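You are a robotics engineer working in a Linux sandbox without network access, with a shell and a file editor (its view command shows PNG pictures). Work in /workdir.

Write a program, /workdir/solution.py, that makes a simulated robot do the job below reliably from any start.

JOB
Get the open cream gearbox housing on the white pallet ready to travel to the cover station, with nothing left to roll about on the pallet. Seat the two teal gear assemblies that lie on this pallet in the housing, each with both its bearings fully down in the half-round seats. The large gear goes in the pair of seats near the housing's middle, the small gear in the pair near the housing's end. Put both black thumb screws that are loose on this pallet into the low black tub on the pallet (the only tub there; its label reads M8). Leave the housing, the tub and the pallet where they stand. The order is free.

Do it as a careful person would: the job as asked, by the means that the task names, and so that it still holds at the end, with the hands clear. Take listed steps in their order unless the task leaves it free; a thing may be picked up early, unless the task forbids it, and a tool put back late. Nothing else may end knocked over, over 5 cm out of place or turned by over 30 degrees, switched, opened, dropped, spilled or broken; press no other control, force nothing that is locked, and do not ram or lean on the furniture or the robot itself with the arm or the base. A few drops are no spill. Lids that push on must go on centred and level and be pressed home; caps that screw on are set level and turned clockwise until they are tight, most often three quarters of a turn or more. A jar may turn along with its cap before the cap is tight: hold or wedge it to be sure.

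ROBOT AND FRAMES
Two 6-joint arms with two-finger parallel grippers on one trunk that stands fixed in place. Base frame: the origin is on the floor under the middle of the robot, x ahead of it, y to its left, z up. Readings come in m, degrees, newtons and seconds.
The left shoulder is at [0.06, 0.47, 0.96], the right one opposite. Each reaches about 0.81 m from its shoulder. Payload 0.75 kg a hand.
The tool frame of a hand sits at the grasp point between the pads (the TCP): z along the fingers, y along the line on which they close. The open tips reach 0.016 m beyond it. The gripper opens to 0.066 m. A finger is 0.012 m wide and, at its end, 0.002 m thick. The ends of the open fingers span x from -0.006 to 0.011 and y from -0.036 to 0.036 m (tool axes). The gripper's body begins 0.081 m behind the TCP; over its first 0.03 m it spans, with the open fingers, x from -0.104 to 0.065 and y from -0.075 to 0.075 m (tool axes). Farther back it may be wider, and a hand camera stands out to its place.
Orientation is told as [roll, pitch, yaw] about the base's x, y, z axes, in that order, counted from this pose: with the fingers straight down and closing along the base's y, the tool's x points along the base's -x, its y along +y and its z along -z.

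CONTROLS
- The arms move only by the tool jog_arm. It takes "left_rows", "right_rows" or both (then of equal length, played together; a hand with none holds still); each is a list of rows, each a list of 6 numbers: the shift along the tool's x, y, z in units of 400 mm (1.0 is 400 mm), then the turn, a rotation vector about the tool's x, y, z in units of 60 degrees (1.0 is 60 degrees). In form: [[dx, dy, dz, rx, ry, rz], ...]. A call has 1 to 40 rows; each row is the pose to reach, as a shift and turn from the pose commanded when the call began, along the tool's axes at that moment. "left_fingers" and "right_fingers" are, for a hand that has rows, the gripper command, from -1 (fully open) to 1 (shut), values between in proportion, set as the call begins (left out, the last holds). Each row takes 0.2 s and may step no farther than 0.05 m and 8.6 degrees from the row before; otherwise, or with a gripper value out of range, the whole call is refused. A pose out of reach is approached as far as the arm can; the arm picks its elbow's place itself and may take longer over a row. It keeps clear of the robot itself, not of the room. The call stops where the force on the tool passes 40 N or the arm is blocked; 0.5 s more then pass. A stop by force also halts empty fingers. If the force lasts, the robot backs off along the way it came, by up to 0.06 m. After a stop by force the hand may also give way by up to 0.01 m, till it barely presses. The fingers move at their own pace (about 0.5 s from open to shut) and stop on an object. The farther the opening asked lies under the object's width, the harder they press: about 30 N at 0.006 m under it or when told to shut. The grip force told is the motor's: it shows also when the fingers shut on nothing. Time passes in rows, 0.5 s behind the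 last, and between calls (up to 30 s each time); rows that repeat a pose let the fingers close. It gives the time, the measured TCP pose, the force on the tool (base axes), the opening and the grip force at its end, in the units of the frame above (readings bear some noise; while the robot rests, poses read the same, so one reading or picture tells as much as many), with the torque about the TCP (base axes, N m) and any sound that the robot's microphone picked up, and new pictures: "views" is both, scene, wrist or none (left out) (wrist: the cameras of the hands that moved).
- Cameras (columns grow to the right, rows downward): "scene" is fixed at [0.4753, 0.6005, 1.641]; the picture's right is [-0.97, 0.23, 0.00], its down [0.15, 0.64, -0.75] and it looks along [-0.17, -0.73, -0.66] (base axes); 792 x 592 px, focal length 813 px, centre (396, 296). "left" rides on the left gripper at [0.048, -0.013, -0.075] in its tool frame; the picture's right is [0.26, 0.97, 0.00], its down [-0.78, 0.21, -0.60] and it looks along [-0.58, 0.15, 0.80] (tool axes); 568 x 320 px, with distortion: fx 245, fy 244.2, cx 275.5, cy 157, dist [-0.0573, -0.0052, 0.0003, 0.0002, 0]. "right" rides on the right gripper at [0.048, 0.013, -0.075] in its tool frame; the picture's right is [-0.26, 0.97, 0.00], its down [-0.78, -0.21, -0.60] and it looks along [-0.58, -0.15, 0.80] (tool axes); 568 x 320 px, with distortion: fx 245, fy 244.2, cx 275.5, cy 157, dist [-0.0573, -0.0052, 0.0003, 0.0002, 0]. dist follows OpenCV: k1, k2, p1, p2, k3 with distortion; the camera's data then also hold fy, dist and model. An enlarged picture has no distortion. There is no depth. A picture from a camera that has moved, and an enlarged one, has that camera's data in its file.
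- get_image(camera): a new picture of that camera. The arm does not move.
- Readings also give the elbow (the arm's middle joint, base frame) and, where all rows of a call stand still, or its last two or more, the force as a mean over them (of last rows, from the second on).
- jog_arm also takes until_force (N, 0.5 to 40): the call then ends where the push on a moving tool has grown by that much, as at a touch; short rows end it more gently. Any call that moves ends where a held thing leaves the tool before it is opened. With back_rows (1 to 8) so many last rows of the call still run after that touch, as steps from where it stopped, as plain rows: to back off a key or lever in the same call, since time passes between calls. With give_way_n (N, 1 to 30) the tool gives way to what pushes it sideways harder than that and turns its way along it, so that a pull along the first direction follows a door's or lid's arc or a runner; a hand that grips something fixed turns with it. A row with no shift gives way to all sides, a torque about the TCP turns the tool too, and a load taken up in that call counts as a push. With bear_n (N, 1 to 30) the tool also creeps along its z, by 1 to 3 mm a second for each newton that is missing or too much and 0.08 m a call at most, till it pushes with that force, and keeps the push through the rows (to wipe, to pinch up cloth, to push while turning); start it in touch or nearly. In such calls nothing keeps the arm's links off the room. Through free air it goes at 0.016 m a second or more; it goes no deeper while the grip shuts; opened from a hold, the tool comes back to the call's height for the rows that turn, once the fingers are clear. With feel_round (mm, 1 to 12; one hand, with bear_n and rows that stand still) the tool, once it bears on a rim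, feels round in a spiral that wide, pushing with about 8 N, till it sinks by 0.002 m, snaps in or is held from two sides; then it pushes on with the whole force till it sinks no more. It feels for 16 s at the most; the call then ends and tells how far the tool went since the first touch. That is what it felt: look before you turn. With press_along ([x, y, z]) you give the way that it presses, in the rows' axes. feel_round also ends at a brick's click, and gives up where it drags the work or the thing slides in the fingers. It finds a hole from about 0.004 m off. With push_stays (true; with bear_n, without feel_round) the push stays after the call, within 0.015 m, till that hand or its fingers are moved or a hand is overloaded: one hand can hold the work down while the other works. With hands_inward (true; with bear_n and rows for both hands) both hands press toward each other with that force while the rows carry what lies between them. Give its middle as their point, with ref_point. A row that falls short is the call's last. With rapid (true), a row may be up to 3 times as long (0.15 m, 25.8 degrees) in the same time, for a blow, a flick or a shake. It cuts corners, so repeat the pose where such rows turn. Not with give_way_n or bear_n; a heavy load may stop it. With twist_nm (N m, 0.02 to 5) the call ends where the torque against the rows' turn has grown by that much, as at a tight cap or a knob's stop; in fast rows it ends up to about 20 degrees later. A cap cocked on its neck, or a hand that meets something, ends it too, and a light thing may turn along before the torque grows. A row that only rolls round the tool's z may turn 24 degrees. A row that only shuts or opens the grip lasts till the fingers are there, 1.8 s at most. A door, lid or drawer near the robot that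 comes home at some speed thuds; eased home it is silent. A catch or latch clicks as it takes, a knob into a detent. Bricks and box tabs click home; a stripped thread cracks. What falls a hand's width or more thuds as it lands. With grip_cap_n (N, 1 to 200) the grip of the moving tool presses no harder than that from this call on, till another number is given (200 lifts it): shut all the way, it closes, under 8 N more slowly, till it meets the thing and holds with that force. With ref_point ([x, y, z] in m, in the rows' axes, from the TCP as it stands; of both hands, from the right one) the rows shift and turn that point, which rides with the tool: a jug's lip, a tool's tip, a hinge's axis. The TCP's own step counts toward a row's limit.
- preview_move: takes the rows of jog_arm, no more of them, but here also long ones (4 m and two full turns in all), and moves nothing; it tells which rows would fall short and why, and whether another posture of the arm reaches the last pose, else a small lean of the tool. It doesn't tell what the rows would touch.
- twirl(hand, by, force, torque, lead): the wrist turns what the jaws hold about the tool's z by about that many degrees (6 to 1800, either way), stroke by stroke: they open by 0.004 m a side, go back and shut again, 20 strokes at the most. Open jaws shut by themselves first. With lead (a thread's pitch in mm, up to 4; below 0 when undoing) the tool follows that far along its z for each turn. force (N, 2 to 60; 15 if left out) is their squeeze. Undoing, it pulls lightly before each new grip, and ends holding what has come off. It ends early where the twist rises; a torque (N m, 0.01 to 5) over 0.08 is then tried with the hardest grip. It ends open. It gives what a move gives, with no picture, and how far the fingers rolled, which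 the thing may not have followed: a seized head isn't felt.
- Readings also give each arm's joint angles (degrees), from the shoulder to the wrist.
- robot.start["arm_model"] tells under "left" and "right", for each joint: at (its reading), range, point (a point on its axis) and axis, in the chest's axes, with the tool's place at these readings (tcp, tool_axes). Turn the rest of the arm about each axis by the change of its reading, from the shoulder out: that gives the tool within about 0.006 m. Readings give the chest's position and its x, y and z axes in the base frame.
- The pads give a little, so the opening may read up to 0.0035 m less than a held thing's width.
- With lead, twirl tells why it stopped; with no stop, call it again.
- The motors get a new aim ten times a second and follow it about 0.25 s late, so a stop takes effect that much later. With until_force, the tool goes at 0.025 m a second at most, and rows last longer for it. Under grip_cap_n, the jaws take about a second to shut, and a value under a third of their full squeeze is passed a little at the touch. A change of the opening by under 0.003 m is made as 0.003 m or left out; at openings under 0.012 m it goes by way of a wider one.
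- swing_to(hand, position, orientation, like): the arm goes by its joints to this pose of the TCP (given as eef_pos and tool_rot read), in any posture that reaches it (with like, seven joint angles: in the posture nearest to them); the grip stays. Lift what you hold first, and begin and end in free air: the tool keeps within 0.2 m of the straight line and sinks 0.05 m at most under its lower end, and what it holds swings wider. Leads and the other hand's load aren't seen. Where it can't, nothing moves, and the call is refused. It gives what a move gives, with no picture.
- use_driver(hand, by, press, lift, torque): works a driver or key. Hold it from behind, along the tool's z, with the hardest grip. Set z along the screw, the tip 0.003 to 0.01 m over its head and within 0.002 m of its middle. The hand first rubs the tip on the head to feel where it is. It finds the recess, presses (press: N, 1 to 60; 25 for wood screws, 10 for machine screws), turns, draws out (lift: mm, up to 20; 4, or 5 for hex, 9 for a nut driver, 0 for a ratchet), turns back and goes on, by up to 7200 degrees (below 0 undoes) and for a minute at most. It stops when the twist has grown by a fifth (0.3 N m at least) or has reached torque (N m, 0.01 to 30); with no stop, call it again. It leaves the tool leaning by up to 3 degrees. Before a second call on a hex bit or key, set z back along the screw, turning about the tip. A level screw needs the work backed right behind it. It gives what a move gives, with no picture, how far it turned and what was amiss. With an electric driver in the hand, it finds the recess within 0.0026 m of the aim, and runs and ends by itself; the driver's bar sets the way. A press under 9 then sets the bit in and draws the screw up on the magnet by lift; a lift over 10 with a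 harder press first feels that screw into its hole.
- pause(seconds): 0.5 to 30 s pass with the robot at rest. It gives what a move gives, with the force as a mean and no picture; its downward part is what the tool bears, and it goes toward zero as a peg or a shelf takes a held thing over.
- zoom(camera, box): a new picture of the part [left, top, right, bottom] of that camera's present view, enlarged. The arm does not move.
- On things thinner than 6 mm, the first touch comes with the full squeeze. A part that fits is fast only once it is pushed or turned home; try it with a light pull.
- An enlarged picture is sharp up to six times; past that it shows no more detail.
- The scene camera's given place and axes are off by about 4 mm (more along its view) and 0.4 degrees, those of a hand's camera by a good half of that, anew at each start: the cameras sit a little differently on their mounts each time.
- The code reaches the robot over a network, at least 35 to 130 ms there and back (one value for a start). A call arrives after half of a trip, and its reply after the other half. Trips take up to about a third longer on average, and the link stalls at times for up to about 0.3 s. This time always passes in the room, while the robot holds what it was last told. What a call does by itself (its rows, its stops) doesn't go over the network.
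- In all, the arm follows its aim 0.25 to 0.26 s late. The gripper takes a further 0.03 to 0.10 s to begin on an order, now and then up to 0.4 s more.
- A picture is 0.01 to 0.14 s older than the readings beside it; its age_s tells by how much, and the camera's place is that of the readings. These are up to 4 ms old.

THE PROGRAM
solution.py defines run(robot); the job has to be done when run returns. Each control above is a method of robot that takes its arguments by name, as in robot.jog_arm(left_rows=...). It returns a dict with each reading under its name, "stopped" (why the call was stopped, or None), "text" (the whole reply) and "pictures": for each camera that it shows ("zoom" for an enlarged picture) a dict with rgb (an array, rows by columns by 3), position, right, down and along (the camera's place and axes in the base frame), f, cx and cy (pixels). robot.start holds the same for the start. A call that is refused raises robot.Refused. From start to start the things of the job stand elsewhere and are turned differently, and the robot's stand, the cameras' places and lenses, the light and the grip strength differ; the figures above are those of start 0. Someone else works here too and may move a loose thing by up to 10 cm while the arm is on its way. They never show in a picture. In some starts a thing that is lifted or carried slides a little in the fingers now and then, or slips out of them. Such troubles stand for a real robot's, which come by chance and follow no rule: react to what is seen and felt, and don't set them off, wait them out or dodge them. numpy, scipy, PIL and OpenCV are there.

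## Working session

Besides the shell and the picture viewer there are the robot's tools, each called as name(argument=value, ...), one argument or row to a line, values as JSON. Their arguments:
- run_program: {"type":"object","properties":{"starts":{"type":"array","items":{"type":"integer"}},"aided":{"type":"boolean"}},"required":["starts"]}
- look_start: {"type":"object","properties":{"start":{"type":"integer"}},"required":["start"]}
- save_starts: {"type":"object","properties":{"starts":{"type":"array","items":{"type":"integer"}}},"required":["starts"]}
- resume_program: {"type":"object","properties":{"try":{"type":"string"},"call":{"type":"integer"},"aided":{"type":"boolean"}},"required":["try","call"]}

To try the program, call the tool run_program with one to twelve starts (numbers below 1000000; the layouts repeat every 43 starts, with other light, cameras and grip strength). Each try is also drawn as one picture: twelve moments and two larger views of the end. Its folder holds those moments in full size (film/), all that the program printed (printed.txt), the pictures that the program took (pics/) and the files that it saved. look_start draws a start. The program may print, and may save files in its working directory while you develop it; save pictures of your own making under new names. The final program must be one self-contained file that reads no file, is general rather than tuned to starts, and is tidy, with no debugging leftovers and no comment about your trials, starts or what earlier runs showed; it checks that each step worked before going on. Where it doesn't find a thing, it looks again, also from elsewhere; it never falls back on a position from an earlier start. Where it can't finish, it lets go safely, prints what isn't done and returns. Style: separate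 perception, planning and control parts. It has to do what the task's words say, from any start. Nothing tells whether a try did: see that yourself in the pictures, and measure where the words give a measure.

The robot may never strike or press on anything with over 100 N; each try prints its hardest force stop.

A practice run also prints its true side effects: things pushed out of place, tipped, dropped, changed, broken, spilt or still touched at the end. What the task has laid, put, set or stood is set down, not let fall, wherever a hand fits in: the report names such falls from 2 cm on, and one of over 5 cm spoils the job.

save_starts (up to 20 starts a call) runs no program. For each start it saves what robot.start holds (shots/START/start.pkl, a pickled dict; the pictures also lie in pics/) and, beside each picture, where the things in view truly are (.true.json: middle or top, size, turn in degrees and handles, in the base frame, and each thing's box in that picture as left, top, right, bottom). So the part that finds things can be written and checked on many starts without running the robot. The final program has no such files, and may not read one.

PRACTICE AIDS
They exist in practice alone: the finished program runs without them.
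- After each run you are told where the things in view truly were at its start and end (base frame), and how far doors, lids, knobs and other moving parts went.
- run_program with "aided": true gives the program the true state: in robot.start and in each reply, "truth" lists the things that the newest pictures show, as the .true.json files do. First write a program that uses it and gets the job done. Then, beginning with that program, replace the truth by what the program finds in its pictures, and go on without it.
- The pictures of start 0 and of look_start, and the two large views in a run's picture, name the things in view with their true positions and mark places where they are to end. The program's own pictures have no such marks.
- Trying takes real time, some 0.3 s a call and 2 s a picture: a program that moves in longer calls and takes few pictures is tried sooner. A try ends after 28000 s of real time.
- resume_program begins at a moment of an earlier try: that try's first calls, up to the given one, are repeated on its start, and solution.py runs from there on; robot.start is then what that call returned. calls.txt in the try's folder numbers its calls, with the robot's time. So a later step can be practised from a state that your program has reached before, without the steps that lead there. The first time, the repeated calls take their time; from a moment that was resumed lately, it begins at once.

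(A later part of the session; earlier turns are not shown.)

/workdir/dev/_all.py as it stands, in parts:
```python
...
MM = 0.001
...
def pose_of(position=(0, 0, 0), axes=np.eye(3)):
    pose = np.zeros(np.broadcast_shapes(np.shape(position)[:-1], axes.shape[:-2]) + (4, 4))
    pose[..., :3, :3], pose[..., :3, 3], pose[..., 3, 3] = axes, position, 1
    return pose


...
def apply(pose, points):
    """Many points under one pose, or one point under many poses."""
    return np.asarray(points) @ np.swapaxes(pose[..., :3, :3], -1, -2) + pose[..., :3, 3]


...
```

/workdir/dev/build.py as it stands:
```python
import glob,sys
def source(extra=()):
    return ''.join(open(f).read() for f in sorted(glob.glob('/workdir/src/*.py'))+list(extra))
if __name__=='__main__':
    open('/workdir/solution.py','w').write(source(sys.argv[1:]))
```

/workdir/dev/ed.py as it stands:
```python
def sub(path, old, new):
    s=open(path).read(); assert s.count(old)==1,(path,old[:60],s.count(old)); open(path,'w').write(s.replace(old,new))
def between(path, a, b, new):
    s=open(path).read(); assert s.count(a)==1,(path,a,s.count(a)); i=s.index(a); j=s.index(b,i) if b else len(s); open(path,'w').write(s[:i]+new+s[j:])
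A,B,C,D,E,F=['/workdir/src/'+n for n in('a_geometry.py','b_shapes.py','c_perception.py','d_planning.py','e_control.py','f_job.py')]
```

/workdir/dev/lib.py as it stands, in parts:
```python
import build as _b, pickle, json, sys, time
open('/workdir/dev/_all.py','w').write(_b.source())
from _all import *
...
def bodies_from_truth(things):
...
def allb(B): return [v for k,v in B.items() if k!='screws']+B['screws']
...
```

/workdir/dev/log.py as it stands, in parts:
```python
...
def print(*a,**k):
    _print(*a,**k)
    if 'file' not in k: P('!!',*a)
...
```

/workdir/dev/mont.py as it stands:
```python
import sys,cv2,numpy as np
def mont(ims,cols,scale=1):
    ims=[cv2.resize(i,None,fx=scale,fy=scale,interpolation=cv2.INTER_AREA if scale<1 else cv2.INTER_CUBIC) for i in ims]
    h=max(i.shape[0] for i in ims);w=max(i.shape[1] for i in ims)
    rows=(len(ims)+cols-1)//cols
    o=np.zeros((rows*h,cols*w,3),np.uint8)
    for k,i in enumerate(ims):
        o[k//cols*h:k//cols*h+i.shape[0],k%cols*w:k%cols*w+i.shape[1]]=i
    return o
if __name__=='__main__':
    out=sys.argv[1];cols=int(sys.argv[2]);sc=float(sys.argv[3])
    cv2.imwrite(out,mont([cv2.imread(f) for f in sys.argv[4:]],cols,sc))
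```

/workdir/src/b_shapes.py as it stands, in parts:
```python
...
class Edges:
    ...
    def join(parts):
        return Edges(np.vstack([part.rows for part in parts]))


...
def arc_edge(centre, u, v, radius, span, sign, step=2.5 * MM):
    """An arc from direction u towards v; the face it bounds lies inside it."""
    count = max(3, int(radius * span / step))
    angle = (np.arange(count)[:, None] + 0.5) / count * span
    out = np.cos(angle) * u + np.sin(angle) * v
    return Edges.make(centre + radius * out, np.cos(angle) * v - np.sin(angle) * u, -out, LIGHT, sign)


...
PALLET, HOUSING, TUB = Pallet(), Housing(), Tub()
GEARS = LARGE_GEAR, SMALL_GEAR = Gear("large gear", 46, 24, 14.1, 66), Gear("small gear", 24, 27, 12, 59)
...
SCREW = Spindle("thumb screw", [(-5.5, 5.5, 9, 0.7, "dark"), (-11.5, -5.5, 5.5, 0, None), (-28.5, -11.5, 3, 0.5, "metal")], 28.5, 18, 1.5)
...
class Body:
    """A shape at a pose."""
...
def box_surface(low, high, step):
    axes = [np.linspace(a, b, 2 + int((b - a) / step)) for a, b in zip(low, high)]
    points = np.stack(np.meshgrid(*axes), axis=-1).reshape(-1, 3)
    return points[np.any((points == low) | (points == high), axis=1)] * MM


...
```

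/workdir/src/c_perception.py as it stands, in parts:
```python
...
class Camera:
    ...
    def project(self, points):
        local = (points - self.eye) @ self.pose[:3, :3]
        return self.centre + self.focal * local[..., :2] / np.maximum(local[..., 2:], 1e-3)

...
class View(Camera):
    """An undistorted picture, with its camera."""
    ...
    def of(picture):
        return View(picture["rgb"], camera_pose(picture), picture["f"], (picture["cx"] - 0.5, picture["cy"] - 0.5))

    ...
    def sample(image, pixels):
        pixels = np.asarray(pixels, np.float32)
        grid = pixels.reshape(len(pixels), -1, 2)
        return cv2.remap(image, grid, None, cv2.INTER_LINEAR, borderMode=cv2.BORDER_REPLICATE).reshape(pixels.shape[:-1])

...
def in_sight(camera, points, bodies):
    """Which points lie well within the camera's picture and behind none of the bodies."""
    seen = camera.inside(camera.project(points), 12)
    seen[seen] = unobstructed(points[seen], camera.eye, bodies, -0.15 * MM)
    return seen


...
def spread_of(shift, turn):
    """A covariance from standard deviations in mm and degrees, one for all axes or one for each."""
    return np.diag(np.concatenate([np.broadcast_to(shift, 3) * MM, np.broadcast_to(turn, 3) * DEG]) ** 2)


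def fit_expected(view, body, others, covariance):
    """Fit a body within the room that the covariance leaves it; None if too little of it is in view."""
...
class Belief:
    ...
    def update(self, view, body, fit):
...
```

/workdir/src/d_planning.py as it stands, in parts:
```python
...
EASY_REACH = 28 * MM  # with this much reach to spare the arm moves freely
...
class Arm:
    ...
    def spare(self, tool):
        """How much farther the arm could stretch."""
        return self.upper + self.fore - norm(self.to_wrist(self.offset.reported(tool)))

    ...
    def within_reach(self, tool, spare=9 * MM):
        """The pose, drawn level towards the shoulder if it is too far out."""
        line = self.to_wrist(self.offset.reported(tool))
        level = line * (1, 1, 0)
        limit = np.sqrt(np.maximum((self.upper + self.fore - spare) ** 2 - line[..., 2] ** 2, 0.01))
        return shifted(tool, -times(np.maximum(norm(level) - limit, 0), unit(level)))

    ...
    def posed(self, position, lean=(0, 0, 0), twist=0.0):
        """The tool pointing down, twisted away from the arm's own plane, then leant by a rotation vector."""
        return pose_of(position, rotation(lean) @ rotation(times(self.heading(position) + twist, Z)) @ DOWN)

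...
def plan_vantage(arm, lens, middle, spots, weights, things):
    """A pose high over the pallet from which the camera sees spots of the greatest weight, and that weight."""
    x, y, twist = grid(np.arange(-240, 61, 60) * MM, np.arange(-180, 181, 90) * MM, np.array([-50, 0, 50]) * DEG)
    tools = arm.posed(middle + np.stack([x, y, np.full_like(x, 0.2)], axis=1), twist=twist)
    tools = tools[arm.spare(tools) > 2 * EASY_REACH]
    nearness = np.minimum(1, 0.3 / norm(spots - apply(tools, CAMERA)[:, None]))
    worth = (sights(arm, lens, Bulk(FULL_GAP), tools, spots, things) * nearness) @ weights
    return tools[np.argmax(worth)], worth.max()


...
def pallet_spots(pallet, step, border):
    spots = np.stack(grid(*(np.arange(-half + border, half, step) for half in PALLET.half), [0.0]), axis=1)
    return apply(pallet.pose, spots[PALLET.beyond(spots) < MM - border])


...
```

run_program(
  starts=[6,9,12,14,15,17,30,10],
  aided=true,
)

```text
start 6: the program ran to its end; ended at 36 s after 15 calls; force stops 0; side effects: none; picture: runs/014_start6/film.png
truly, at the start (base frame, m): small gear assembly middle [0.473, 0.178, 0.944], turned 180.0 degrees; near housing's input seat top [0.445, -0.043, 0.974], turned 180.0 degrees; large gear assembly middle [0.623, 0.153, 0.966], turned 180.0 degrees; near housing's output seat top [0.445, 0.023, 0.974], turned 180.0 degrees; thumb screw middle [0.346, 0.136, 0.937], turned 66.0 degrees; parts tub middle [0.611, 0.034, 0.946], turned 177.0 degrees; thumb screw middle [0.351, -0.089, 0.937], turned 3.0 degrees; track roller middle [0.36, -0.478, 0.88], turned to 0.0 degrees (shut 0.0, open 360.0); track roller middle [0.36, -0.433, 0.88], turned to 0.0 degrees (shut 0.0, open 360.0); gearbox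 cover middle [0.464, -0.668, 1.029], turned -180.0 degrees; track roller middle [0.36, -0.524, 0.88], turned to -0.0 degrees (shut 0.0, open 360.0); track roller middle [0.36, -0.387, 0.88], turned to 0.0 degrees (shut 0.0, open 360.0); track roller middle [0.36, 0.204, 0.88], turned to 0.0 degrees (shut 0.0, open 360.0); gearbox housing middle [0.445, 0.01, 0.959], turned 180.0 degrees; track roller middle [0.36, -0.342, 0.88], turned to 0.0 degrees (shut 0.0, open 360.0); input shaft middle [0.477, 0.178, 0.944], turned to -0.0 degrees (shut 0.0, open 360.0)
truly, at the end (base frame, m): small gear assembly middle [0.473, 0.178, 0.944], turned 180.0 degrees; near housing's input seat top [0.445, -0.043, 0.974], turned 180.0 degrees; large gear assembly middle [0.623, 0.153, 0.966], turned 180.0 degrees; near housing's output seat top [0.445, 0.023, 0.974], turned 180.0 degrees; thumb screw middle [0.346, 0.136, 0.937], turned 66.0 degrees; parts tub middle [0.611, 0.034, 0.946], turned 177.0 degrees; thumb screw middle [0.351, -0.089, 0.937], turned 3.0 degrees; gearbox housing middle [0.445, 0.01, 0.959], turned 180.0 degrees; track roller middle [0.36, 0.204, 0.88], turned to 0.0 degrees (shut 0.0, open 360.0); gearbox cover middle [0.464, -0.668, 1.029], turned -180.0 degrees; input shaft middle [0.477, 0.178, 0.944], turned to -0.0 degrees (shut 0.0, open 360.0); track roller middle [0.36, 0.25, 0.88], turned to 0.0 degrees (shut 0.0, open 360.0); track roller middle [0.36, -0.524, 0.88], turned to -0.0 degrees (shut 0.0, open 360.0); gearbox housing middle [0.464, -0.668, 0.959], turned 180.0 degrees; track roller middle [0.36, 0.295, 0.88], turned to 0.0 degrees (shut 0.0, open 360.0); track roller middle [0.36, -0.478, 0.88], turned to 0.0 degrees (shut 0.0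, open 360.0)
truly, parts that move: track roller turns from 0 (shut) to 360 (open) degrees: 0 at the start, 0 to 0 on the way, 0 at the end; track roller turns from 0 (shut) to 360 (open) degrees: 0 at the start, 0 to 0 on the way, 0 at the end; track roller turns from 0 (shut) to 360 (open) degrees: -0 at the start, -0 to -0 on the way, -0 at the end; track roller turns from 0 (shut) to 360 (open) degrees: 0 at the start, 0 to 0 on the way, 0 at the end; track roller turns from 0 (shut) to 360 (open) degrees: 0 at the start, 0 to 0 on the way, 0 at the end; track roller turns from 0 (shut) to 360 (open) degrees: 0 at the start, 0 to 0 on the way, 0 at the end; input shaft turns from 0 (shut) to 360 (open) degrees: -0 at the start, -0 to -0 on the way, -0 at the end; track roller turns from 0 (shut) to 360 (open) degrees: 0 at the start, 0 to 0 on the way, 0 at the end

start 9: the program ran to its end; ended at 33 s after 16 calls; force stops 0; side effects: none; picture: runs/014_start9/film.png
truly, at the start (base frame, m): small gear assembly middle [0.423, 0.128, 0.944], turned 180.0 degrees; near housing's input seat top [0.395, -0.093, 0.974], turned 180.0 degrees; large gear assembly middle [0.573, 0.103, 0.966], turned 180.0 degrees; near housing's output seat top [0.395, -0.027, 0.974], turned 180.0 degrees; thumb screw middle [0.292, 0.029, 0.937], turned 51.0 degrees; parts tub middle [0.584, 0.003, 0.946], turned 3.0 degrees; thumb screw middle [0.301, -0.09, 0.937], turned 29.0 degrees; gearbox housing middle [0.395, -0.04, 0.959], turned 180.0 degrees; input shaft middle [0.427, 0.128, 0.944], turned to -0.0 degrees (shut 0.0, open 360.0); track roller middle [0.31, 0.154, 0.88], turned to 0.0 degrees (shut 0.0, open 360.0); track roller middle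 [0.31, -0.164, 0.88], turned to 0.0 degrees (shut 0.0, open 360.0); track roller middle [0.31, 0.2, 0.88], turned to 0.0 degrees (shut 0.0, open 360.0); track roller middle [0.31, -0.21, 0.88], turned to 0.0 degrees (shut 0.0, open 360.0); track roller middle [0.31, 0.245, 0.88], turned to 0.0 degrees (shut 0.0, open 360.0); track roller middle [0.31, -0.255, 0.88], turned to 0.0 degrees (shut 0.0, open 360.0); workpiece pallet middle [0.473, -0.007, 0.907], turned 180.0 degrees
truly, at the end (base frame, m): small gear assembly middle [0.423, 0.128, 0.944], turned 180.0 degrees; near housing's input seat top [0.395, -0.093, 0.974], turned 180.0 degrees; large gear assembly middle [0.573, 0.103, 0.966], turned 180.0 degrees; near housing's output seat top [0.395, -0.027, 0.974], turned 180.0 degrees; thumb screw middle [0.292, 0.029, 0.937], turned 51.0 degrees; parts tub middle [0.584, 0.003, 0.946], turned 3.0 degrees; thumb screw middle [0.301, -0.09, 0.937], turned 29.0 degrees; input shaft middle [0.427, 0.128, 0.944], turned to -0.0 degrees (shut 0.0, open 360.0); track roller middle [0.31, 0.154, 0.88], turned to 0.0 degrees (shut 0.0, open 360.0); track roller middle [0.31, 0.2, 0.88], turned to 0.0 degrees (shut 0.0, open 360.0); track roller middle [0.31, 0.245, 0.88], turned to 0.0 degrees (shut 0.0, open 360.0); gearbox cover middle [0.414, -0.718, 1.029], turned -180.0 degrees; track roller middle [0.31, -0.574, 0.88], turned to -0.0 degrees (shut 0.0, open 360.0); track roller middle [0.31, -0.528, 0.88], turned to 0.0 degrees (shut 0.0, open 360.0); track roller middle [0.31, -0.483, 0.88], turned to 0.0 degrees (shut 0.0, open 360.0); gearbox housing middle [0.395, -0.04, 0.959], turned 180.0 degrees
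truly, parts that move: input shaft turns from 0 (shut) to 360 (open) degrees: -0 at the start, -0 to -0 on the way, -0 at the end; track roller turns from 0 (shut) to 360 (open) degrees: 0 at the start, 0 to 0 on the way, 0 at the end; track roller turns from 0 (shut) to 360 (open) degrees: 0 at the start, 0 to 0 on the way, 0 at the end; track roller turns from 0 (shut) to 360 (open) degrees: 0 at the start, 0 to 0 on the way, 0 at the end; track roller turns from 0 (shut) to 360 (open) degrees: 0 at the start, 0 to 0 on the way, 0 at the end; track roller turns from 0 (shut) to 360 (open) degrees: 0 at the start, 0 to 0 on the way, 0 at the end; track roller turns from 0 (shut) to 360 (open) degrees: 0 at the start, 0 to 0 on the way, 0 at the end; track roller turns from 0 (shut) to 360 (open) degrees: -0 at the start, -0 to -0 on the way, -0 at the end

start 12: the program crashed; ended at 8 s after 6 calls; force stops 0; side effects: none; picture: runs/014_start12/film.png
truly, at the start (base frame, m): small gear assembly middle [0.423, 0.228, 0.944], turned 180.0 degrees; near housing's input seat top [0.407, -0.022, 0.974], turned -176.0 degrees; large gear assembly middle [0.573, 0.203, 0.966], turned 180.0 degrees; near housing's output seat top [0.403, 0.044, 0.974], turned -176.0 degrees; thumb screw middle [0.368, 0.172, 0.937], turned -67.0 degrees; parts tub middle [0.574, 0.004, 0.946], turned -114.0 degrees; thumb screw middle [0.292, 0.031, 0.937], turned 113.0 degrees; gearbox cover middle [0.414, -0.618, 1.029], turned -180.0 degrees; input shaft middle [0.427, 0.228, 0.944], turned to -0.0 degrees (shut 0.0, open 360.0); gearbox housing middle [0.414, -0.618, 0.959], turned 180.0 degrees; track roller middle [0.31, -0.474, 0.88], turned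 to -0.0 degrees (shut 0.0, open 360.0); track roller middle [0.31, -0.428, 0.88], turned to 0.0 degrees (shut 0.0, open 360.0); track roller middle [0.31, 0.254, 0.88], turned to 0.0 degrees (shut 0.0, open 360.0); track roller middle [0.31, -0.383, 0.88], turned to 0.0 degrees (shut 0.0, open 360.0); track roller middle [0.31, 0.3, 0.88], turned to 0.0 degrees (shut 0.0, open 360.0); gearbox housing middle [0.404, 0.03, 0.959], turned -176.0 degrees
truly, at the end (base frame, m): small gear assembly middle [0.423, 0.228, 0.944], turned 180.0 degrees; near housing's input seat top [0.407, -0.022, 0.974], turned -176.0 degrees; large gear assembly middle [0.573, 0.203, 0.966], turned 180.0 degrees; near housing's output seat top [0.403, 0.044, 0.974], turned -176.0 degrees; thumb screw middle [0.368, 0.172, 0.937], turned -67.0 degrees; parts tub middle [0.574, 0.004, 0.946], turned -114.0 degrees; thumb screw middle [0.292, 0.031, 0.937], turned 113.0 degrees; gearbox cover middle [0.414, -0.618, 1.029], turned -180.0 degrees; gearbox housing middle [0.414, -0.618, 0.959], turned 180.0 degrees; track roller middle [0.31, -0.474, 0.88], turned to -0.0 degrees (shut 0.0, open 360.0); track roller middle [0.31, -0.428, 0.88], turned to 0.0 degrees (shut 0.0, open 360.0); track roller middle [0.31, -0.792, 0.88], turned to 0.0 degrees (shut 0.0, open 360.0); track roller middle [0.31, -0.383, 0.88], turned to 0.0 degrees (shut 0.0, open 360.0); workpiece pallet middle [0.473, -0.628, 0.907], turned 180.0 degrees; track roller middle [0.31, -0.838, 0.88], turned to 0.0 degrees (shut 0.0, open 360.0); track roller middle [0.31, 0.345, 0.88], turned to 0.0 degrees (shut 0.0, open 360.0)
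truly, parts that move: input shaft turns from 0 (shut) to 360 (open) degrees: -0 at the start, -0 to -0 on the way, -0 at the end; track roller turns from 0 (shut) to 360 (open) degrees: -0 at the start, -0 to -0 on the way, -0 at the end; track roller turns from 0 (shut) to 360 (open) degrees: 0 at the start, 0 to 0 on the way, 0 at the end; track roller turns from 0 (shut) to 360 (open) degrees: 0 at the start, 0 to 0 on the way, 0 at the end; track roller turns from 0 (shut) to 360 (open) degrees: 0 at the start, 0 to 0 on the way, 0 at the end; track roller turns from 0 (shut) to 360 (open) degrees: 0 at the start, 0 to 0 on the way, 0 at the end; track roller turns from 0 (shut) to 360 (open) degrees: 0 at the start, 0 to 0 on the way, 0 at the end; track roller turns from 0 (shut) to 360 (open) degrees: 0 at the start, 0 to 0 on the way, 0 at the end
Traceback (most recent call last):
  File "solution.py", line 1671, in run
    (tool,_),h=max(((plan_vantage(h.arm,h.lens,pal.position,spots,w,T),h) for h in J.hands),key=lambda t:t[0][1])
               ~~~^^^^^^^^^^^^^^^^^^^^^^^^^^^^^^^^^^^^^^^^^^^^^^^^^^^^^^^^^^^^^^^^^^^^^^^^^^^^^^^^^^^^^^^^^^^^^^^
  File "solution.py", line 1671, in <genexpr>
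    (tool,_),h=max(((plan_vantage(h.arm,h.lens,pal.position,spots,w,T),h) for h in J.hands),key=lambda t:t[0][1])
                     ~~~~~~~~~~~~^^^^^^^^^^^^^^^^^^^^^^^^^^^^^^^^^^^^^
  File "solution.py", line 1017, in plan_vantage
    return tools[np.argmax(worth)], worth.max()
                 ~~~~~~~~~^^^^^^^
ValueError: attempt to get argmax of an empty sequence

start 14: the program ran to its end; ended at 38 s after 17 calls; force stops 0; side effects: none; picture: runs/014_start14/film.png
truly, at the start (base frame, m): small gear assembly middle [0.423, 0.128, 0.944], turned 180.0 degrees; near housing's input seat top [0.395, -0.093, 0.974], turned 180.0 degrees; large gear assembly middle [0.573, 0.103, 0.966], turned 180.0 degrees; near housing's output seat top [0.395, -0.027, 0.974], turned 180.0 degrees; thumb screw middle [0.316, 0.119, 0.937], turned -128.0 degrees; parts tub middle [0.563, -0.063, 0.946], turned 170.0 degrees; thumb screw middle [0.302, -0.156, 0.937], turned -160.0 degrees; gearbox housing middle [0.395, -0.04, 0.959], turned 180.0 degrees; input shaft middle [0.427, 0.128, 0.944], turned to -0.0 degrees (shut 0.0, open 360.0); track roller middle [0.31, 0.154, 0.88], turned to 0.0 degrees (shut 0.0, open 360.0); track roller middle [0.31, 0.2, 0.88], turned to 0.0 degrees (shut 0.0, open 360.0); track roller middle [0.31, -0.21, 0.88], turned to 0.0 degrees (shut 0.0, open 360.0); track roller middle [0.31, 0.245, 0.88], turned to 0.0 degrees (shut 0.0, open 360.0); workpiece pallet middle [0.473, -0.007, 0.907], turned 180.0 degrees; track roller middle [0.31, -0.255, 0.88], turned to 0.0 degrees (shut 0.0, open 360.0); output shaft middle [0.572, 0.103, 0.966], turned to 0.0 degrees (shut 0.0, open 360.0)
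truly, at the end (base frame, m): small gear assembly middle [0.423, 0.128, 0.944], turned 180.0 degrees; near housing's input seat top [0.395, -0.093, 0.974], turned 180.0 degrees; large gear assembly middle [0.573, 0.103, 0.966], turned 180.0 degrees; near housing's output seat top [0.395, -0.027, 0.974], turned 180.0 degrees; thumb screw middle [0.316, 0.119, 0.937], turned -128.0 degrees; parts tub middle [0.563, -0.063, 0.946], turned 170.0 degrees; thumb screw middle [0.302, -0.156, 0.937], turned -160.0 degrees; input shaft middle [0.427, 0.128, 0.944], turned to -0.0 degrees (shut 0.0, open 360.0); track roller middle [0.31, 0.154, 0.88], turned to 0.0 degrees (shut 0.0, open 360.0); track roller middle [0.31, 0.2, 0.88], turned to 0.0 degrees (shut 0.0, open 360.0); gearbox cover middle [0.414, -0.718, 1.029], turned -180.0 degrees; track roller middle [0.31, 0.245, 0.88], turned to 0.0 degrees (shut 0.0, open 360.0); track roller middle [0.31, -0.574, 0.88], turned to -0.0 degrees (shut 0.0, open 360.0); track roller middle [0.31, -0.528, 0.88], turned to 0.0 degrees (shut 0.0, open 360.0); track roller middle [0.31, -0.483, 0.88], turned to 0.0 degrees (shut 0.0, open 360.0); gearbox housing middle [0.414, -0.718, 0.959], turned 180.0 degrees
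truly, parts that move: input shaft turns from 0 (shut) to 360 (open) degrees: -0 at the start, -0 to -0 on the way, -0 at the end; track roller turns from 0 (shut) to 360 (open) degrees: 0 at the start, 0 to 0 on the way, 0 at the end; track roller turns from 0 (shut) to 360 (open) degrees: 0 at the start, 0 to 0 on the way, 0 at the end; track roller turns from 0 (shut) to 360 (open) degrees: 0 at the start, 0 to 0 on the way, 0 at the end; track roller turns from 0 (shut) to 360 (open) degrees: 0 at the start, 0 to 0 on the way, 0 at the end; track roller turns from 0 (shut) to 360 (open) degrees: 0 at the start, 0 to 0 on the way, 0 at the end; output shaft turns from 0 (shut) to 360 (open) degrees: 0 at the start, 0 to 0 on the way, 0 at the end; track roller turns from 0 (shut) to 360 (open) degrees: -0 at the start, -0 to -0 on the way, -0 at the end

start 15: the program crashed; ended at 8 s after 6 calls; force stops 0; side effects: none; picture: runs/014_start15/film.png
truly, at the start (base frame, m): small gear assembly middle [0.473, 0.278, 0.944], turned 180.0 degrees; near housing's input seat top [0.445, 0.057, 0.974], turned 180.0 degrees; large gear assembly middle [0.623, 0.253, 0.966], turned 180.0 degrees; near housing's output seat top [0.445, 0.123, 0.974], turned 180.0 degrees; thumb screw middle [0.35, 0.22, 0.937], turned -75.0 degrees; parts tub middle [0.647, 0.047, 0.946], turned -106.0 degrees; thumb screw middle [0.391, -0.022, 0.937], turned 34.0 degrees; gearbox cover middle [0.464, -0.568, 1.029], turned -180.0 degrees; gearbox housing middle [0.464, -0.568, 0.959], turned 180.0 degrees; gearbox housing middle [0.445, 0.11, 0.959], turned 180.0 degrees; track roller middle [0.36, -0.424, 0.88], turned to -0.0 degrees (shut 0.0,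 open 360.0); input shaft middle [0.477, 0.278, 0.944], turned to -0.0 degrees (shut 0.0, open 360.0); track roller middle [0.36, -0.378, 0.88], turned to 0.0 degrees (shut 0.0, open 360.0); track roller middle [0.36, 0.304, 0.88], turned to 0.0 degrees (shut 0.0, open 360.0); track roller middle [0.36, -0.333, 0.88], turned to 0.0 degrees (shut 0.0, open 360.0); track roller middle [0.36, 0.35, 0.88], turned to 0.0 degrees (shut 0.0, open 360.0)
truly, at the end (base frame, m): small gear assembly middle [0.473, 0.278, 0.944], turned 180.0 degrees; near housing's input seat top [0.445, 0.057, 0.974], turned 180.0 degrees; large gear assembly middle [0.623, 0.253, 0.966], turned 180.0 degrees; near housing's output seat top [0.445, 0.123, 0.974], turned 180.0 degrees; thumb screw middle [0.35, 0.22, 0.937], turned -75.0 degrees; parts tub middle [0.647, 0.047, 0.946], turned -106.0 degrees; thumb screw middle [0.391, -0.022, 0.937], turned 34.0 degrees; gearbox cover middle [0.464, -0.568, 1.029], turned -180.0 degrees; gearbox housing middle [0.464, -0.568, 0.959], turned 180.0 degrees; track roller middle [0.36, -0.742, 0.88], turned to 0.0 degrees (shut 0.0, open 360.0); track roller middle [0.36, -0.424, 0.88], turned to -0.0 degrees (shut 0.0, open 360.0); track roller middle [0.36, 0.395, 0.88], turned to 0.0 degrees (shut 0.0, open 360.0); track roller middle [0.36, -0.788, 0.88], turned to 0.0 degrees (shut 0.0, open 360.0); track roller middle [0.36, -0.378, 0.88], turned to 0.0 degrees (shut 0.0, open 360.0); track roller middle [0.36, 0.35, 0.88], turned to 0.0 degrees (shut 0.0, open 360.0); track roller middle [0.36, -0.833, 0.88], turned to 0.0 degrees (shut 0.0, open 360.0)
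truly, parts that move: track roller turns from 0 (shut) to 360 (open) degrees: -0 at the start, -0 to -0 on the way, -0 at the end; input shaft turns from 0 (shut) to 360 (open) degrees: -0 at the start, -0 to -0 on the way, -0 at the end; track roller turns from 0 (shut) to 360 (open) degrees: 0 at the start, 0 to 0 on the way, 0 at the end; track roller turns from 0 (shut) to 360 (open) degrees: 0 at the start, 0 to 0 on the way, 0 at the end; track roller turns from 0 (shut) to 360 (open) degrees: 0 at the start, 0 to 0 on the way, 0 at the end; track roller turns from 0 (shut) to 360 (open) degrees: 0 at the start, 0 to 0 on the way, 0 at the end; track roller turns from 0 (shut) to 360 (open) degrees: 0 at the start, 0 to 0 on the way, 0 at the end; track roller turns from 0 (shut) to 360 (open) degrees: 0 at the start, 0 to 0 on the way, 0 at the end
Traceback (most recent call last):
  File "solution.py", line 1671, in run
    (tool,_),h=max(((plan_vantage(h.arm,h.lens,pal.position,spots,w,T),h) for h in J.hands),key=lambda t:t[0][1])
               ~~~^^^^^^^^^^^^^^^^^^^^^^^^^^^^^^^^^^^^^^^^^^^^^^^^^^^^^^^^^^^^^^^^^^^^^^^^^^^^^^^^^^^^^^^^^^^^^^^
  File "solution.py", line 1671, in <genexpr>
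    (tool,_),h=max(((plan_vantage(h.arm,h.lens,pal.position,spots,w,T),h) for h in J.hands),key=lambda t:t[0][1])
                     ~~~~~~~~~~~~^^^^^^^^^^^^^^^^^^^^^^^^^^^^^^^^^^^^^
  File "solution.py", line 1017, in plan_vantage
    return tools[np.argmax(worth)], worth.max()
                 ~~~~~~~~~^^^^^^^
ValueError: attempt to get argmax of an empty sequence

start 17: the program ran to its end; ended at 38 s after 15 calls; force stops 0; side effects: none; picture: runs/014_start17/film.png
truly, at the start (base frame, m): small gear assembly middle [0.473, 0.178, 0.944], turned 180.0 degrees; near housing's input seat top [0.445, -0.043, 0.974], turned 180.0 degrees; large gear assembly middle [0.623, 0.153, 0.966], turned 180.0 degrees; near housing's output seat top [0.445, 0.023, 0.974], turned 180.0 degrees; thumb screw middle [0.364, 0.18, 0.937], turned 97.0 degrees; parts tub middle [0.608, -0.058, 0.946], turned 109.0 degrees; thumb screw middle [0.347, -0.058, 0.937], turned -89.0 degrees; input shaft middle [0.477, 0.178, 0.944], turned to -0.0 degrees (shut 0.0, open 360.0); gearbox housing middle [0.445, 0.01, 0.959], turned 180.0 degrees; track roller middle [0.36, 0.204, 0.88], turned to 0.0 degrees (shut 0.0, open 360.0); track roller middle [0.36, -0.114, 0.88], turned to 0.0 degrees (shut 0.0, open 360.0); track roller middle [0.36, 0.25, 0.88], turned to 0.0 degrees (shut 0.0, open 360.0); track roller middle [0.36, -0.16, 0.88], turned to 0.0 degrees (shut 0.0, open 360.0); track roller middle [0.36, 0.295, 0.88], turned to 0.0 degrees (shut 0.0, open 360.0); track roller middle [0.36, -0.205, 0.88], turned to 0.0 degrees (shut 0.0, open 360.0); track roller middle [0.36, -0.251, 0.88], turned to 0.0 degrees (shut 0.0, open 360.0)
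truly, at the end (base frame, m): small gear assembly middle [0.473, 0.178, 0.944], turned 180.0 degrees; near housing's input seat top [0.445, -0.043, 0.974], turned 180.0 degrees; large gear assembly middle [0.623, 0.153, 0.966], turned 180.0 degrees; near housing's output seat top [0.445, 0.023, 0.974], turned 180.0 degrees; thumb screw middle [0.364, 0.18, 0.937], turned 97.0 degrees; parts tub middle [0.608, -0.058, 0.946], turned 109.0 degrees; thumb screw middle [0.347, -0.058, 0.937], turned -89.0 degrees; gearbox housing middle [0.445, 0.01, 0.959], turned 180.0 degrees; track roller middle [0.36, 0.204, 0.88], turned to 0.0 degrees (shut 0.0, open 360.0); input shaft middle [0.477, 0.178, 0.944], turned to -0.0 degrees (shut 0.0, open 360.0); gearbox cover middle [0.464, -0.668, 1.029], turned -180.0 degrees; track roller middle [0.36, 0.25, 0.88], turned to 0.0 degrees (shut 0.0, open 360.0); track roller middle [0.36, -0.524, 0.88], turned to -0.0 degrees (shut 0.0, open 360.0); track roller middle [0.36, 0.295, 0.88], turned to 0.0 degrees (shut 0.0, open 360.0); track roller middle [0.36, -0.478, 0.88], turned to 0.0 degrees (shut 0.0, open 360.0); gearbox housing middle [0.464, -0.668, 0.959], turned 180.0 degrees
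truly, parts that move: input shaft turns from 0 (shut) to 360 (open) degrees: -0 at the start, -0 to -0 on the way, -0 at the end; track roller turns from 0 (shut) to 360 (open) degrees: 0 at the start, 0 to 0 on the way, 0 at the end; track roller turns from 0 (shut) to 360 (open) degrees: 0 at the start, 0 to 0 on the way, 0 at the end; track roller turns from 0 (shut) to 360 (open) degrees: 0 at the start, 0 to 0 on the way, 0 at the end; track roller turns from 0 (shut) to 360 (open) degrees: 0 at the start, 0 to 0 on the way, 0 at the end; track roller turns from 0 (shut) to 360 (open) degrees: 0 at the start, 0 to 0 on the way, 0 at the end; track roller turns from 0 (shut) to 360 (open) degrees: 0 at the start, 0 to 0 on the way, 0 at the end; track roller turns from 0 (shut) to 360 (open) degrees: 0 at the start, 0 to 0 on the way, 0 at the end

start 30: the program ran to its end; ended at 37 s after 17 calls; force stops 0; side effects: none; picture: runs/014_start30/film.png
truly, at the start (base frame, m): small gear assembly middle [0.473, 0.177, 0.944], turned 180.0 degrees; near housing's input seat top [0.415, -0.028, 0.974], turned 175.0 degrees; large gear assembly middle [0.623, 0.152, 0.966], turned 180.0 degrees; near housing's output seat top [0.42, 0.038, 0.974], turned 175.0 degrees; thumb screw middle [0.392, 0.168, 0.937], turned -9.0 degrees; parts tub middle [0.593, -0.092, 0.946], turned -3.0 degrees; thumb screw middle [0.386, -0.125, 0.937], turned 103.0 degrees; input shaft middle [0.477, 0.177, 0.944], turned to -0.0 degrees (shut 0.0, open 360.0); track roller middle [0.36, 0.204, 0.88], turned to 0.0 degrees (shut 0.0, open 360.0); gearbox housing middle [0.419, 0.024, 0.959], turned 175.0 degrees; track roller middle [0.36, 0.249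, 0.88], turned to 0.0 degrees (shut 0.0, open 360.0); track roller middle [0.36, -0.115, 0.88], turned to 0.0 degrees (shut 0.0, open 360.0); track roller middle [0.36, -0.16, 0.88], turned to 0.0 degrees (shut 0.0, open 360.0); track roller middle [0.36, 0.295, 0.88], turned to 0.0 degrees (shut 0.0, open 360.0); track roller middle [0.36, -0.206, 0.88], turned to 0.0 degrees (shut 0.0, open 360.0); track roller middle [0.36, -0.251, 0.88], turned to 0.0 degrees (shut 0.0, open 360.0)
truly, at the end (base frame, m): small gear assembly middle [0.473, 0.177, 0.944], turned 180.0 degrees; near housing's input seat top [0.415, -0.028, 0.974], turned 175.0 degrees; large gear assembly middle [0.623, 0.152, 0.966], turned 180.0 degrees; near housing's output seat top [0.42, 0.038, 0.974], turned 175.0 degrees; thumb screw middle [0.392, 0.168, 0.937], turned -9.0 degrees; parts tub middle [0.593, -0.092, 0.946], turned -3.0 degrees; thumb screw middle [0.386, -0.125, 0.937], turned 103.0 degrees; track roller middle [0.36, -0.16, 0.88], turned to 0.0 degrees (shut 0.0, open 360.0); track roller middle [0.36, -0.115, 0.88], turned to 0.0 degrees (shut 0.0, open 360.0); track roller middle [0.36, -0.206, 0.88], turned to 0.0 degrees (shut 0.0, open 360.0); gearbox housing middle [0.419, 0.024, 0.959], turned 175.0 degrees; track roller middle [0.36, -0.251, 0.88], turned to 0.0 degrees (shut 0.0, open 360.0); track roller middle [0.36, -0.297, 0.88], turned to 0.0 degrees (shut 0.0, open 360.0); track roller middle [0.36, -0.342, 0.88], turned to 0.0 degrees (shut 0.0, open 360.0); track roller middle [0.36, -0.388, 0.88], turned to 0.0 degrees (shut 0.0, open 360.0); workpiece pallet middle [0.523, 0.042, 0.907], turned 180.0 degrees
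truly, parts that move: input shaft turns from 0 (shut) to 360 (open) degrees: -0 at the start, -0 to -0 on the way, -0 at the end; track roller turns from 0 (shut) to 360 (open) degrees: 0 at the start, 0 to 0 on the way, 0 at the end; track roller turns from 0 (shut) to 360 (open) degrees: 0 at the start, 0 to 0 on the way, 0 at the end; track roller turns from 0 (shut) to 360 (open) degrees: 0 at the start, 0 to 0 on the way, 0 at the end; track roller turns from 0 (shut) to 360 (open) degrees: 0 at the start, 0 to 0 on the way, 0 at the end; track roller turns from 0 (shut) to 360 (open) degrees: 0 at the start, 0 to 0 on the way, 0 at the end; track roller turns from 0 (shut) to 360 (open) degrees: 0 at the start, 0 to 0 on the way, 0 at the end; track roller turns from 0 (shut) to 360 (open) degrees: 0 at the start, 0 to 0 on the way, 0 at the end

start 10: the program ran to its end; ended at 43 s after 17 calls; force stops 0; side effects: none; picture: runs/014_start10/film.png
truly, at the start (base frame, m): small gear assembly middle [0.423, 0.127, 0.944], turned 180.0 degrees; near housing's input seat top [0.396, -0.04, 0.974], turned 1.0 degrees; large gear assembly middle [0.573, 0.102, 0.966], turned 180.0 degrees; near housing's output seat top [0.397, -0.106, 0.974], turned 1.0 degrees; thumb screw middle [0.328, 0.12, 0.937], turned -98.0 degrees; parts tub middle [0.577, -0.087, 0.946], turned 36.0 degrees; thumb screw middle [0.301, -0.049, 0.937], turned 28.0 degrees; gearbox housing middle [0.397, -0.093, 0.959], turned 1.0 degrees; input shaft middle [0.427, 0.127, 0.944], turned to -0.0 degrees (shut 0.0, open 360.0); track roller middle [0.31, 0.154, 0.88], turned to 0.0 degrees (shut 0.0, open 360.0); track roller middle [0.31, -0.165,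 0.88], turned to 0.0 degrees (shut 0.0, open 360.0); track roller middle [0.31, 0.199, 0.88], turned to 0.0 degrees (shut 0.0, open 360.0); track roller middle [0.31, -0.21, 0.88], turned to 0.0 degrees (shut 0.0, open 360.0); track roller middle [0.31, 0.245, 0.88], turned to 0.0 degrees (shut 0.0, open 360.0); track roller middle [0.31, -0.256, 0.88], turned to 0.0 degrees (shut 0.0, open 360.0); track roller middle [0.31, -0.301, 0.88], turned to 0.0 degrees (shut 0.0, open 360.0)
truly, at the end (base frame, m): small gear assembly middle [0.423, 0.127, 0.944], turned 180.0 degrees; near housing's input seat top [0.396, -0.04, 0.974], turned 1.0 degrees; large gear assembly middle [0.573, 0.102, 0.966], turned 180.0 degrees; near housing's output seat top [0.397, -0.106, 0.974], turned 1.0 degrees; thumb screw middle [0.328, 0.12, 0.937], turned -98.0 degrees; parts tub middle [0.577, -0.087, 0.946], turned 36.0 degrees; thumb screw middle [0.301, -0.049, 0.937], turned 28.0 degrees; gearbox housing middle [0.397, -0.093, 0.959], turned 1.0 degrees; track roller middle [0.31, -0.21, 0.88], turned to 0.0 degrees (shut 0.0, open 360.0); track roller middle [0.31, -0.165, 0.88], turned to 0.0 degrees (shut 0.0, open 360.0); track roller middle [0.31, -0.256, 0.88], turned to 0.0 degrees (shut 0.0, open 360.0); track roller middle [0.31, -0.301, 0.88], turned to 0.0 degrees (shut 0.0, open 360.0); track roller middle [0.31, -0.347, 0.88], turned to 0.0 degrees (shut 0.0, open 360.0); workpiece pallet middle [0.473, -0.008, 0.907], turned 180.0 degrees; track roller middle [0.31, -0.392, 0.88], turned to 0.0 degrees (shut 0.0, open 360.0); track roller middle [0.31, -0.438, 0.88], turned to 0.0 degrees (shut 0.0, open 360.0)
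truly, parts that move: input shaft turns from 0 (shut) to 360 (open) degrees: -0 at the start, -0 to -0 on the way, -0 at the end; track roller turns from 0 (shut) to 360 (open) degrees: 0 at the start, 0 to 0 on the way, 0 at the end; track roller turns from 0 (shut) to 360 (open) degrees: 0 at the start, 0 to 0 on the way, 0 at the end; track roller turns from 0 (shut) to 360 (open) degrees: 0 at the start, 0 to 0 on the way, 0 at the end; track roller turns from 0 (shut) to 360 (open) degrees: 0 at the start, 0 to 0 on the way, 0 at the end; track roller turns from 0 (shut) to 360 (open) degrees: 0 at the start, 0 to 0 on the way, 0 at the end; track roller turns from 0 (shut) to 360 (open) degrees: 0 at the start, 0 to 0 on the way, 0 at the end; track roller turns from 0 (shut) to 360 (open) degrees: 0 at the start, 0 to 0 on the way, 0 at the end
```

```bash
cd /workdir && cat > /tmp/e.py <<'EOF'
import sys; sys.path.insert(0,'/workdir/dev')
from ed import *
sub(D,'''    tools = arm.posed(middle + np.stack([x, y, np.full_like(x, 0.2)], axis=1), twist=twist)
    tools = tools[arm.spare(tools) > 2 * EASY_REACH]
''','''    tools = arm.within_reach(arm.posed(middle + np.stack([x, y, np.full_like(x, 0.17)], axis=1), twist=twist), 1.5 * EASY_REACH)
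''')
EOF
python /tmp/e.py
cat > dev/sv.py <<'EOF'
from lib import *
def load(d):
    out,tr,model=pickle.load(open(d+'/survey.pkl','rb')); V=[]
    for kind,p,h,t in out:
        p=dict(p); p['rgb']=cv2.imdecode(p['rgb'],1)
        if h:
            c=h[0]@h[1]; p.update(position=c[:3,3],along=c[:3,2],down=c[:3,1])
        V.append((kind,View.of(p),h))
        if t: tr=tr+[x for x in t if not any(y['name']==x['name'] and y.get('centre')==x.get('centre') for y in tr)]
    return V,bodies_from_truth(tr)
if __name__=='__main__':
    ims=[]
    for d in sys.argv[1:]:
        V,B=load(d); row=[cv2.resize(v.rgb[...,::-1],None,fx=min(400/v.size[0],260/v.size[1]),fy=min(400/v.size[0],260/v.size[1]),interpolation=cv2.INTER_AREA) for k,v,h in V[1:]]
        print(d,[tuple(v.size) for k,v,h in V],[k for k,v,h in V])
        ims+=row+[np.zeros((9,9,3),np.uint8)]*(4-len(row))
    cv2.imwrite('/tmp/m.jpg',mont(ims,4))
EOF
cd dev && python sv.py ../runs/014_start{6,9,14,17,30,10}
```

```text
../runs/014_start6 [(np.int64(792), np.int64(592)), (np.int64(792), np.int64(592)), (np.int64(568), np.int64(319)), (np.int64(568), np.int64(319)), (np.int64(568), np.int64(319))] ['scene', 'zoom', 'left', 'right', 'left']
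../runs/014_start9 [(np.int64(792), np.int64(592)), (np.int64(792), np.int64(592)), (np.int64(568), np.int64(319)), (np.int64(568), np.int64(319)), (np.int64(568), np.int64(319))] ['scene', 'zoom', 'right', 'right', 'left']
../runs/014_start14 [(np.int64(792), np.int64(592)), (np.int64(792), np.int64(592)), (np.int64(568), np.int64(319)), (np.int64(568), np.int64(319)), (np.int64(568), np.int64(319))] ['scene', 'zoom', 'right', 'right', 'left']
../runs/014_start17 [(np.int64(792), np.int64(592)), (np.int64(792), np.int64(592)), (np.int64(568), np.int64(319)), (np.int64(568), np.int64(319)), (np.int64(568), np.int64(319))] ['scene', 'zoom', 'left', 'right', 'left']
../runs/014_start30 [(np.int64(792), np.int64(592)), (np.int64(792), np.int64(592)), (np.int64(568), np.int64(319)), (np.int64(568), np.int64(319)), (np.int64(568), np.int64(319))] ['scene', 'zoom', 'left', 'right', 'right']
../runs/014_start10 [(np.int64(792), np.int64(592)), (np.int64(792), np.int64(592)), (np.int64(568), np.int64(319)), (np.int64(568), np.int64(319)), (np.int64(568), np.int64(319))] ['scene', 'zoom', 'right', 'left', 'right']
```

View /tmp/m.jpg

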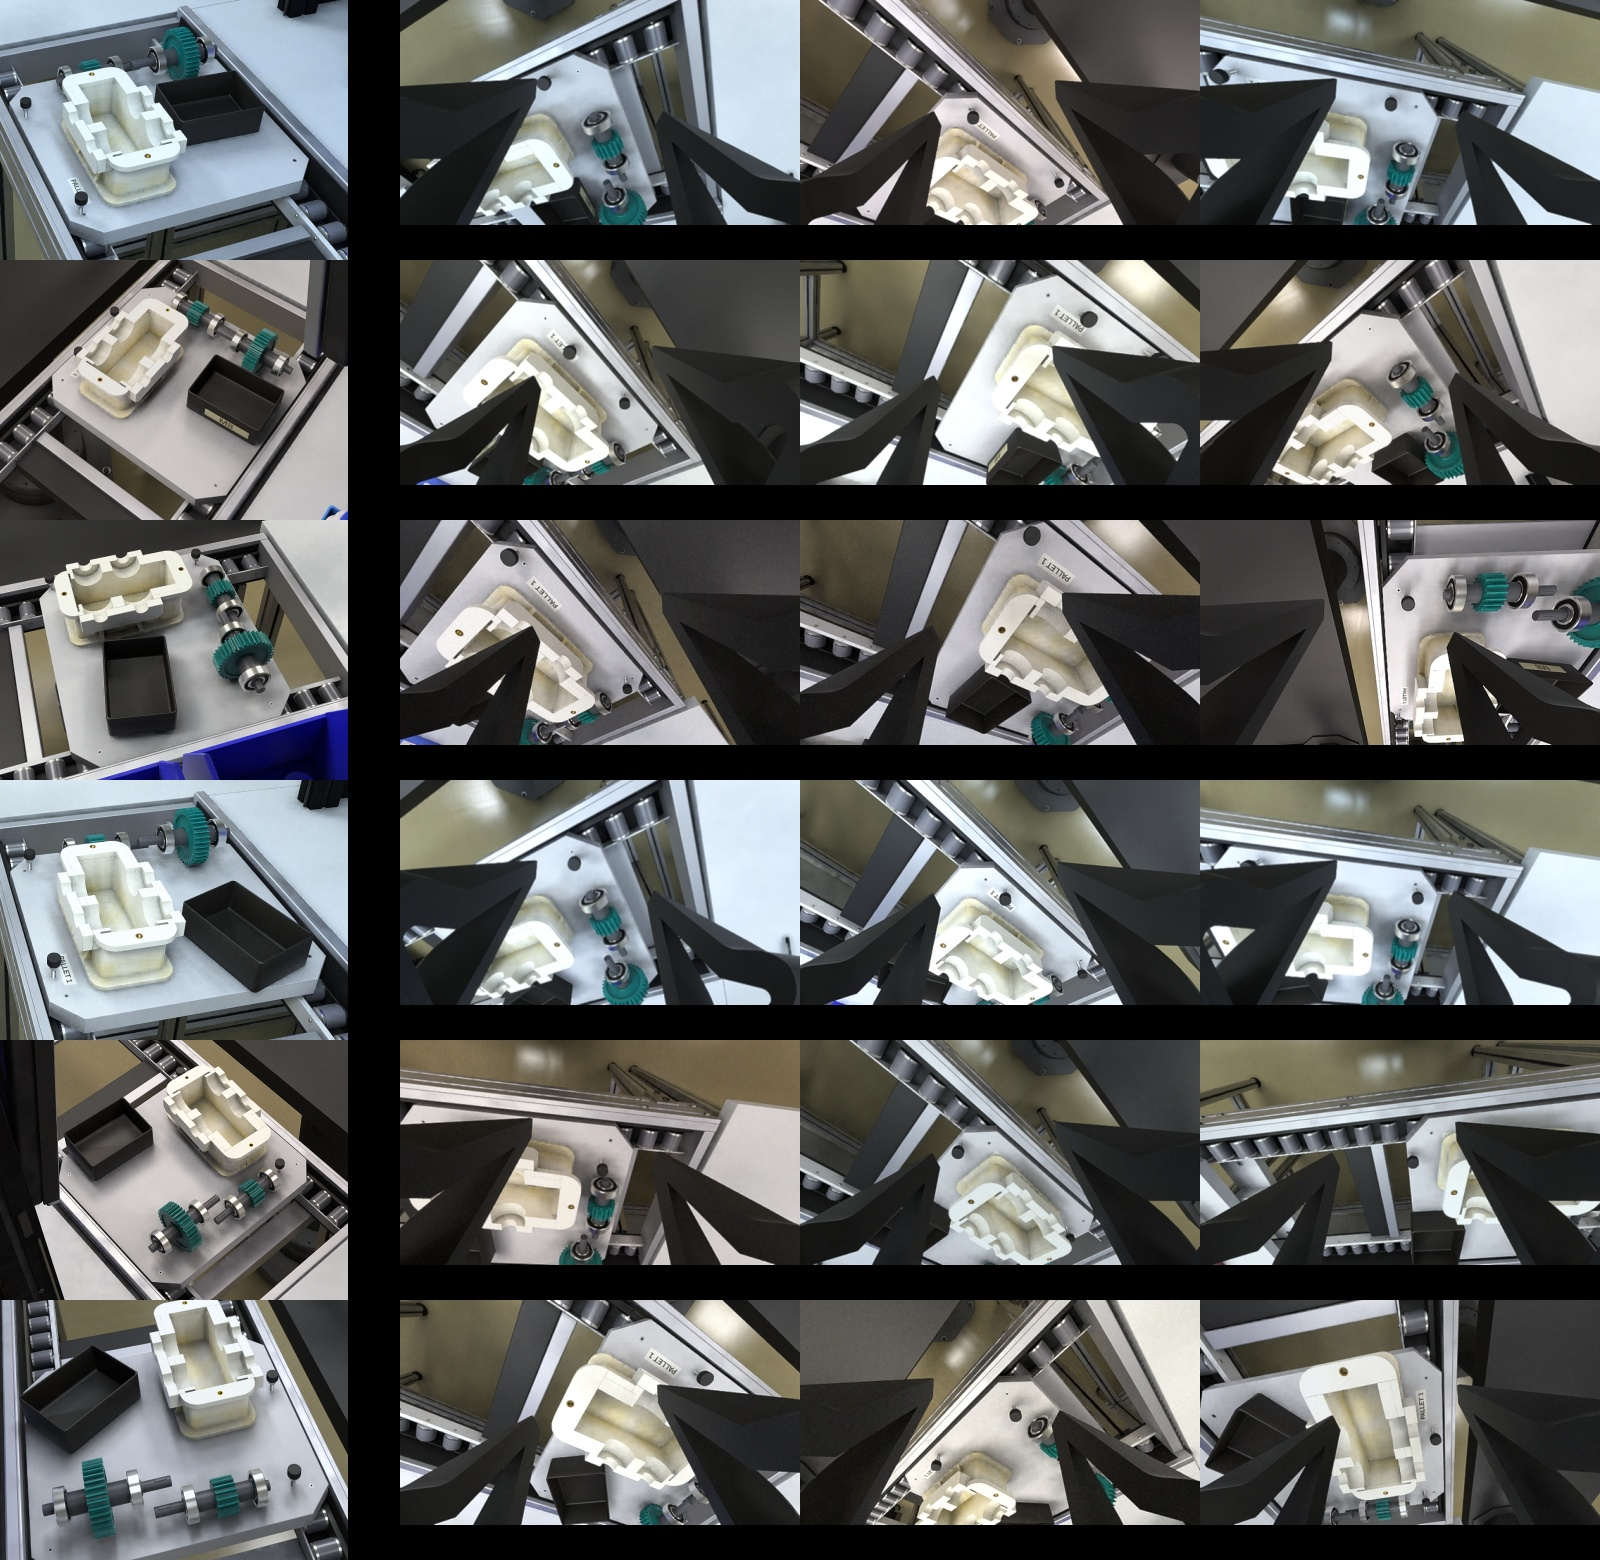

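```bash
cd /workdir && cat > /tmp/c.py <<'EOF'
import sys; sys.path.insert(0,'/workdir/dev')
from sv import *
import glob
for d in sorted(glob.glob('/workdir/runs/014_*')):
    V,B=load(d); v=V[1][1]; allB=allb(B); white=np.percentile(v.light,90); out=[]
    c=B['small'].position+[.05,-.135,0]; pal=Body(PALLET,pose_of([c[0],c[1],.92]))
    sp=pallet_spots(pal,.02,.01); sp=sp[in_sight(v,sp,allB)]; out.append('pallet %s'%(np.percentile(v.sample(v.light,v.project(sp)),[5,50])/white))
    for b in allB[:]:
        if b.shape is HOUSING: continue
        o=[x for x in allB if x is not b]; f=fit_expected(v,b,o,spread_of(8,1))
        if f is None: out.append(b.shape.name[:5]+' hidden'); continue
        if b.shape is TUB: p=box_surface((-62,-42,5),(62,42,48),20)
        elif b.shape is SCREW: p=box_surface((-3,-4,-4),(3,4,4),3)
        else: r=b.shape.wheel_radius-4*MM; p=arc_edge(0*X,Y,Z,r,2*np.pi,0,r/4).point
        p=apply(f.pose,p); p=p[in_sight(v,p,o)]
        if not len(p): continue
        val=v.sample(v.teal,v.project(p)) if b.shape in GEARS else v.sample(v.light,v.project(p))/white
        out.append('%s %.2f/%d %s'%(b.shape.name[:5],f.share,f.count,np.percentile(val,[20,50] if b.shape in GEARS else [50,85])))
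    print(d[-7:],int(white),' | '.join(out))
EOF
python /tmp/c.py
```

```text
start10 203 pallet [0.33 0.79] | small 0.95/291 [0.3  0.34] | large 0.88/319 [0.29 0.34] | tub 0.85/87 [0.14 0.24] | thumb 0.94/78 [0.36 0.36] | thumb 0.84/71 [0.38 0.38]
start12 216 pallet [0.48 0.82] | small 0.71/186 [0.28 0.35] | large 0.66/236 [0.24 0.35] | tub 0.86/89 [0.15 0.24] | thumb 0.72/50 [0.84 1.09] | thumb 0.97/84 [0.25 0.26]
start14 207 pallet [0.21 0.79] | small 0.67/173 [0.14 0.3 ] | large 0.59/192 [0.14 0.19] | tub 0.86/150 [0.21 0.26] | thumb 0.91/79 [0.24 0.25] | thumb 0.64/56 [0.28 0.29]
start15 186 pallet [0.61 0.88] | small 0.76/143 [0.35 0.35] | large 0.66/242 [0.24 0.35] | tub 0.91/94 [0.14 0.19] | thumb 0.95/83 [0.23 0.25] | thumb 0.96/80 [0.23 0.25]
start17 224 pallet [0.42 0.81] | small 0.80/105 [0.35 0.35] | large 0.66/244 [0.26 0.35] | tub 0.87/85 [0.14 0.18] | thumb 0.93/81 [0.23 0.24] | thumb 0.92/78 [0.27 0.28]
start30 206 pallet [0.23 0.83] | small 0.74/266 [0.2  0.29] | large 0.77/305 [0.1  0.26] | tub 0.90/94 [0.15 0.33] | thumb 0.97/77 [0.31 0.32] | thumb 0.52/14 [0.4 0.4]
_start6 207 pallet [0.58 0.88] | small 0.65/142 [0.35 0.35] | large 0.61/201 [0.15 0.35] | tub 0.83/82 [0.12 0.17] | thumb 0.91/79 [0.23 0.24] | thumb 0.89/76 [0.26 0.27]
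_start9 196 pallet [0.25 0.88] | small 0.66/223 [0.21 0.28] | large 0.70/259 [0.09 0.19] | tub 0.81/80 [0.19 0.24] | thumb 0.88/50 [0.3  0.31] | thumb 0.82/28 [0.5  1.16]
```

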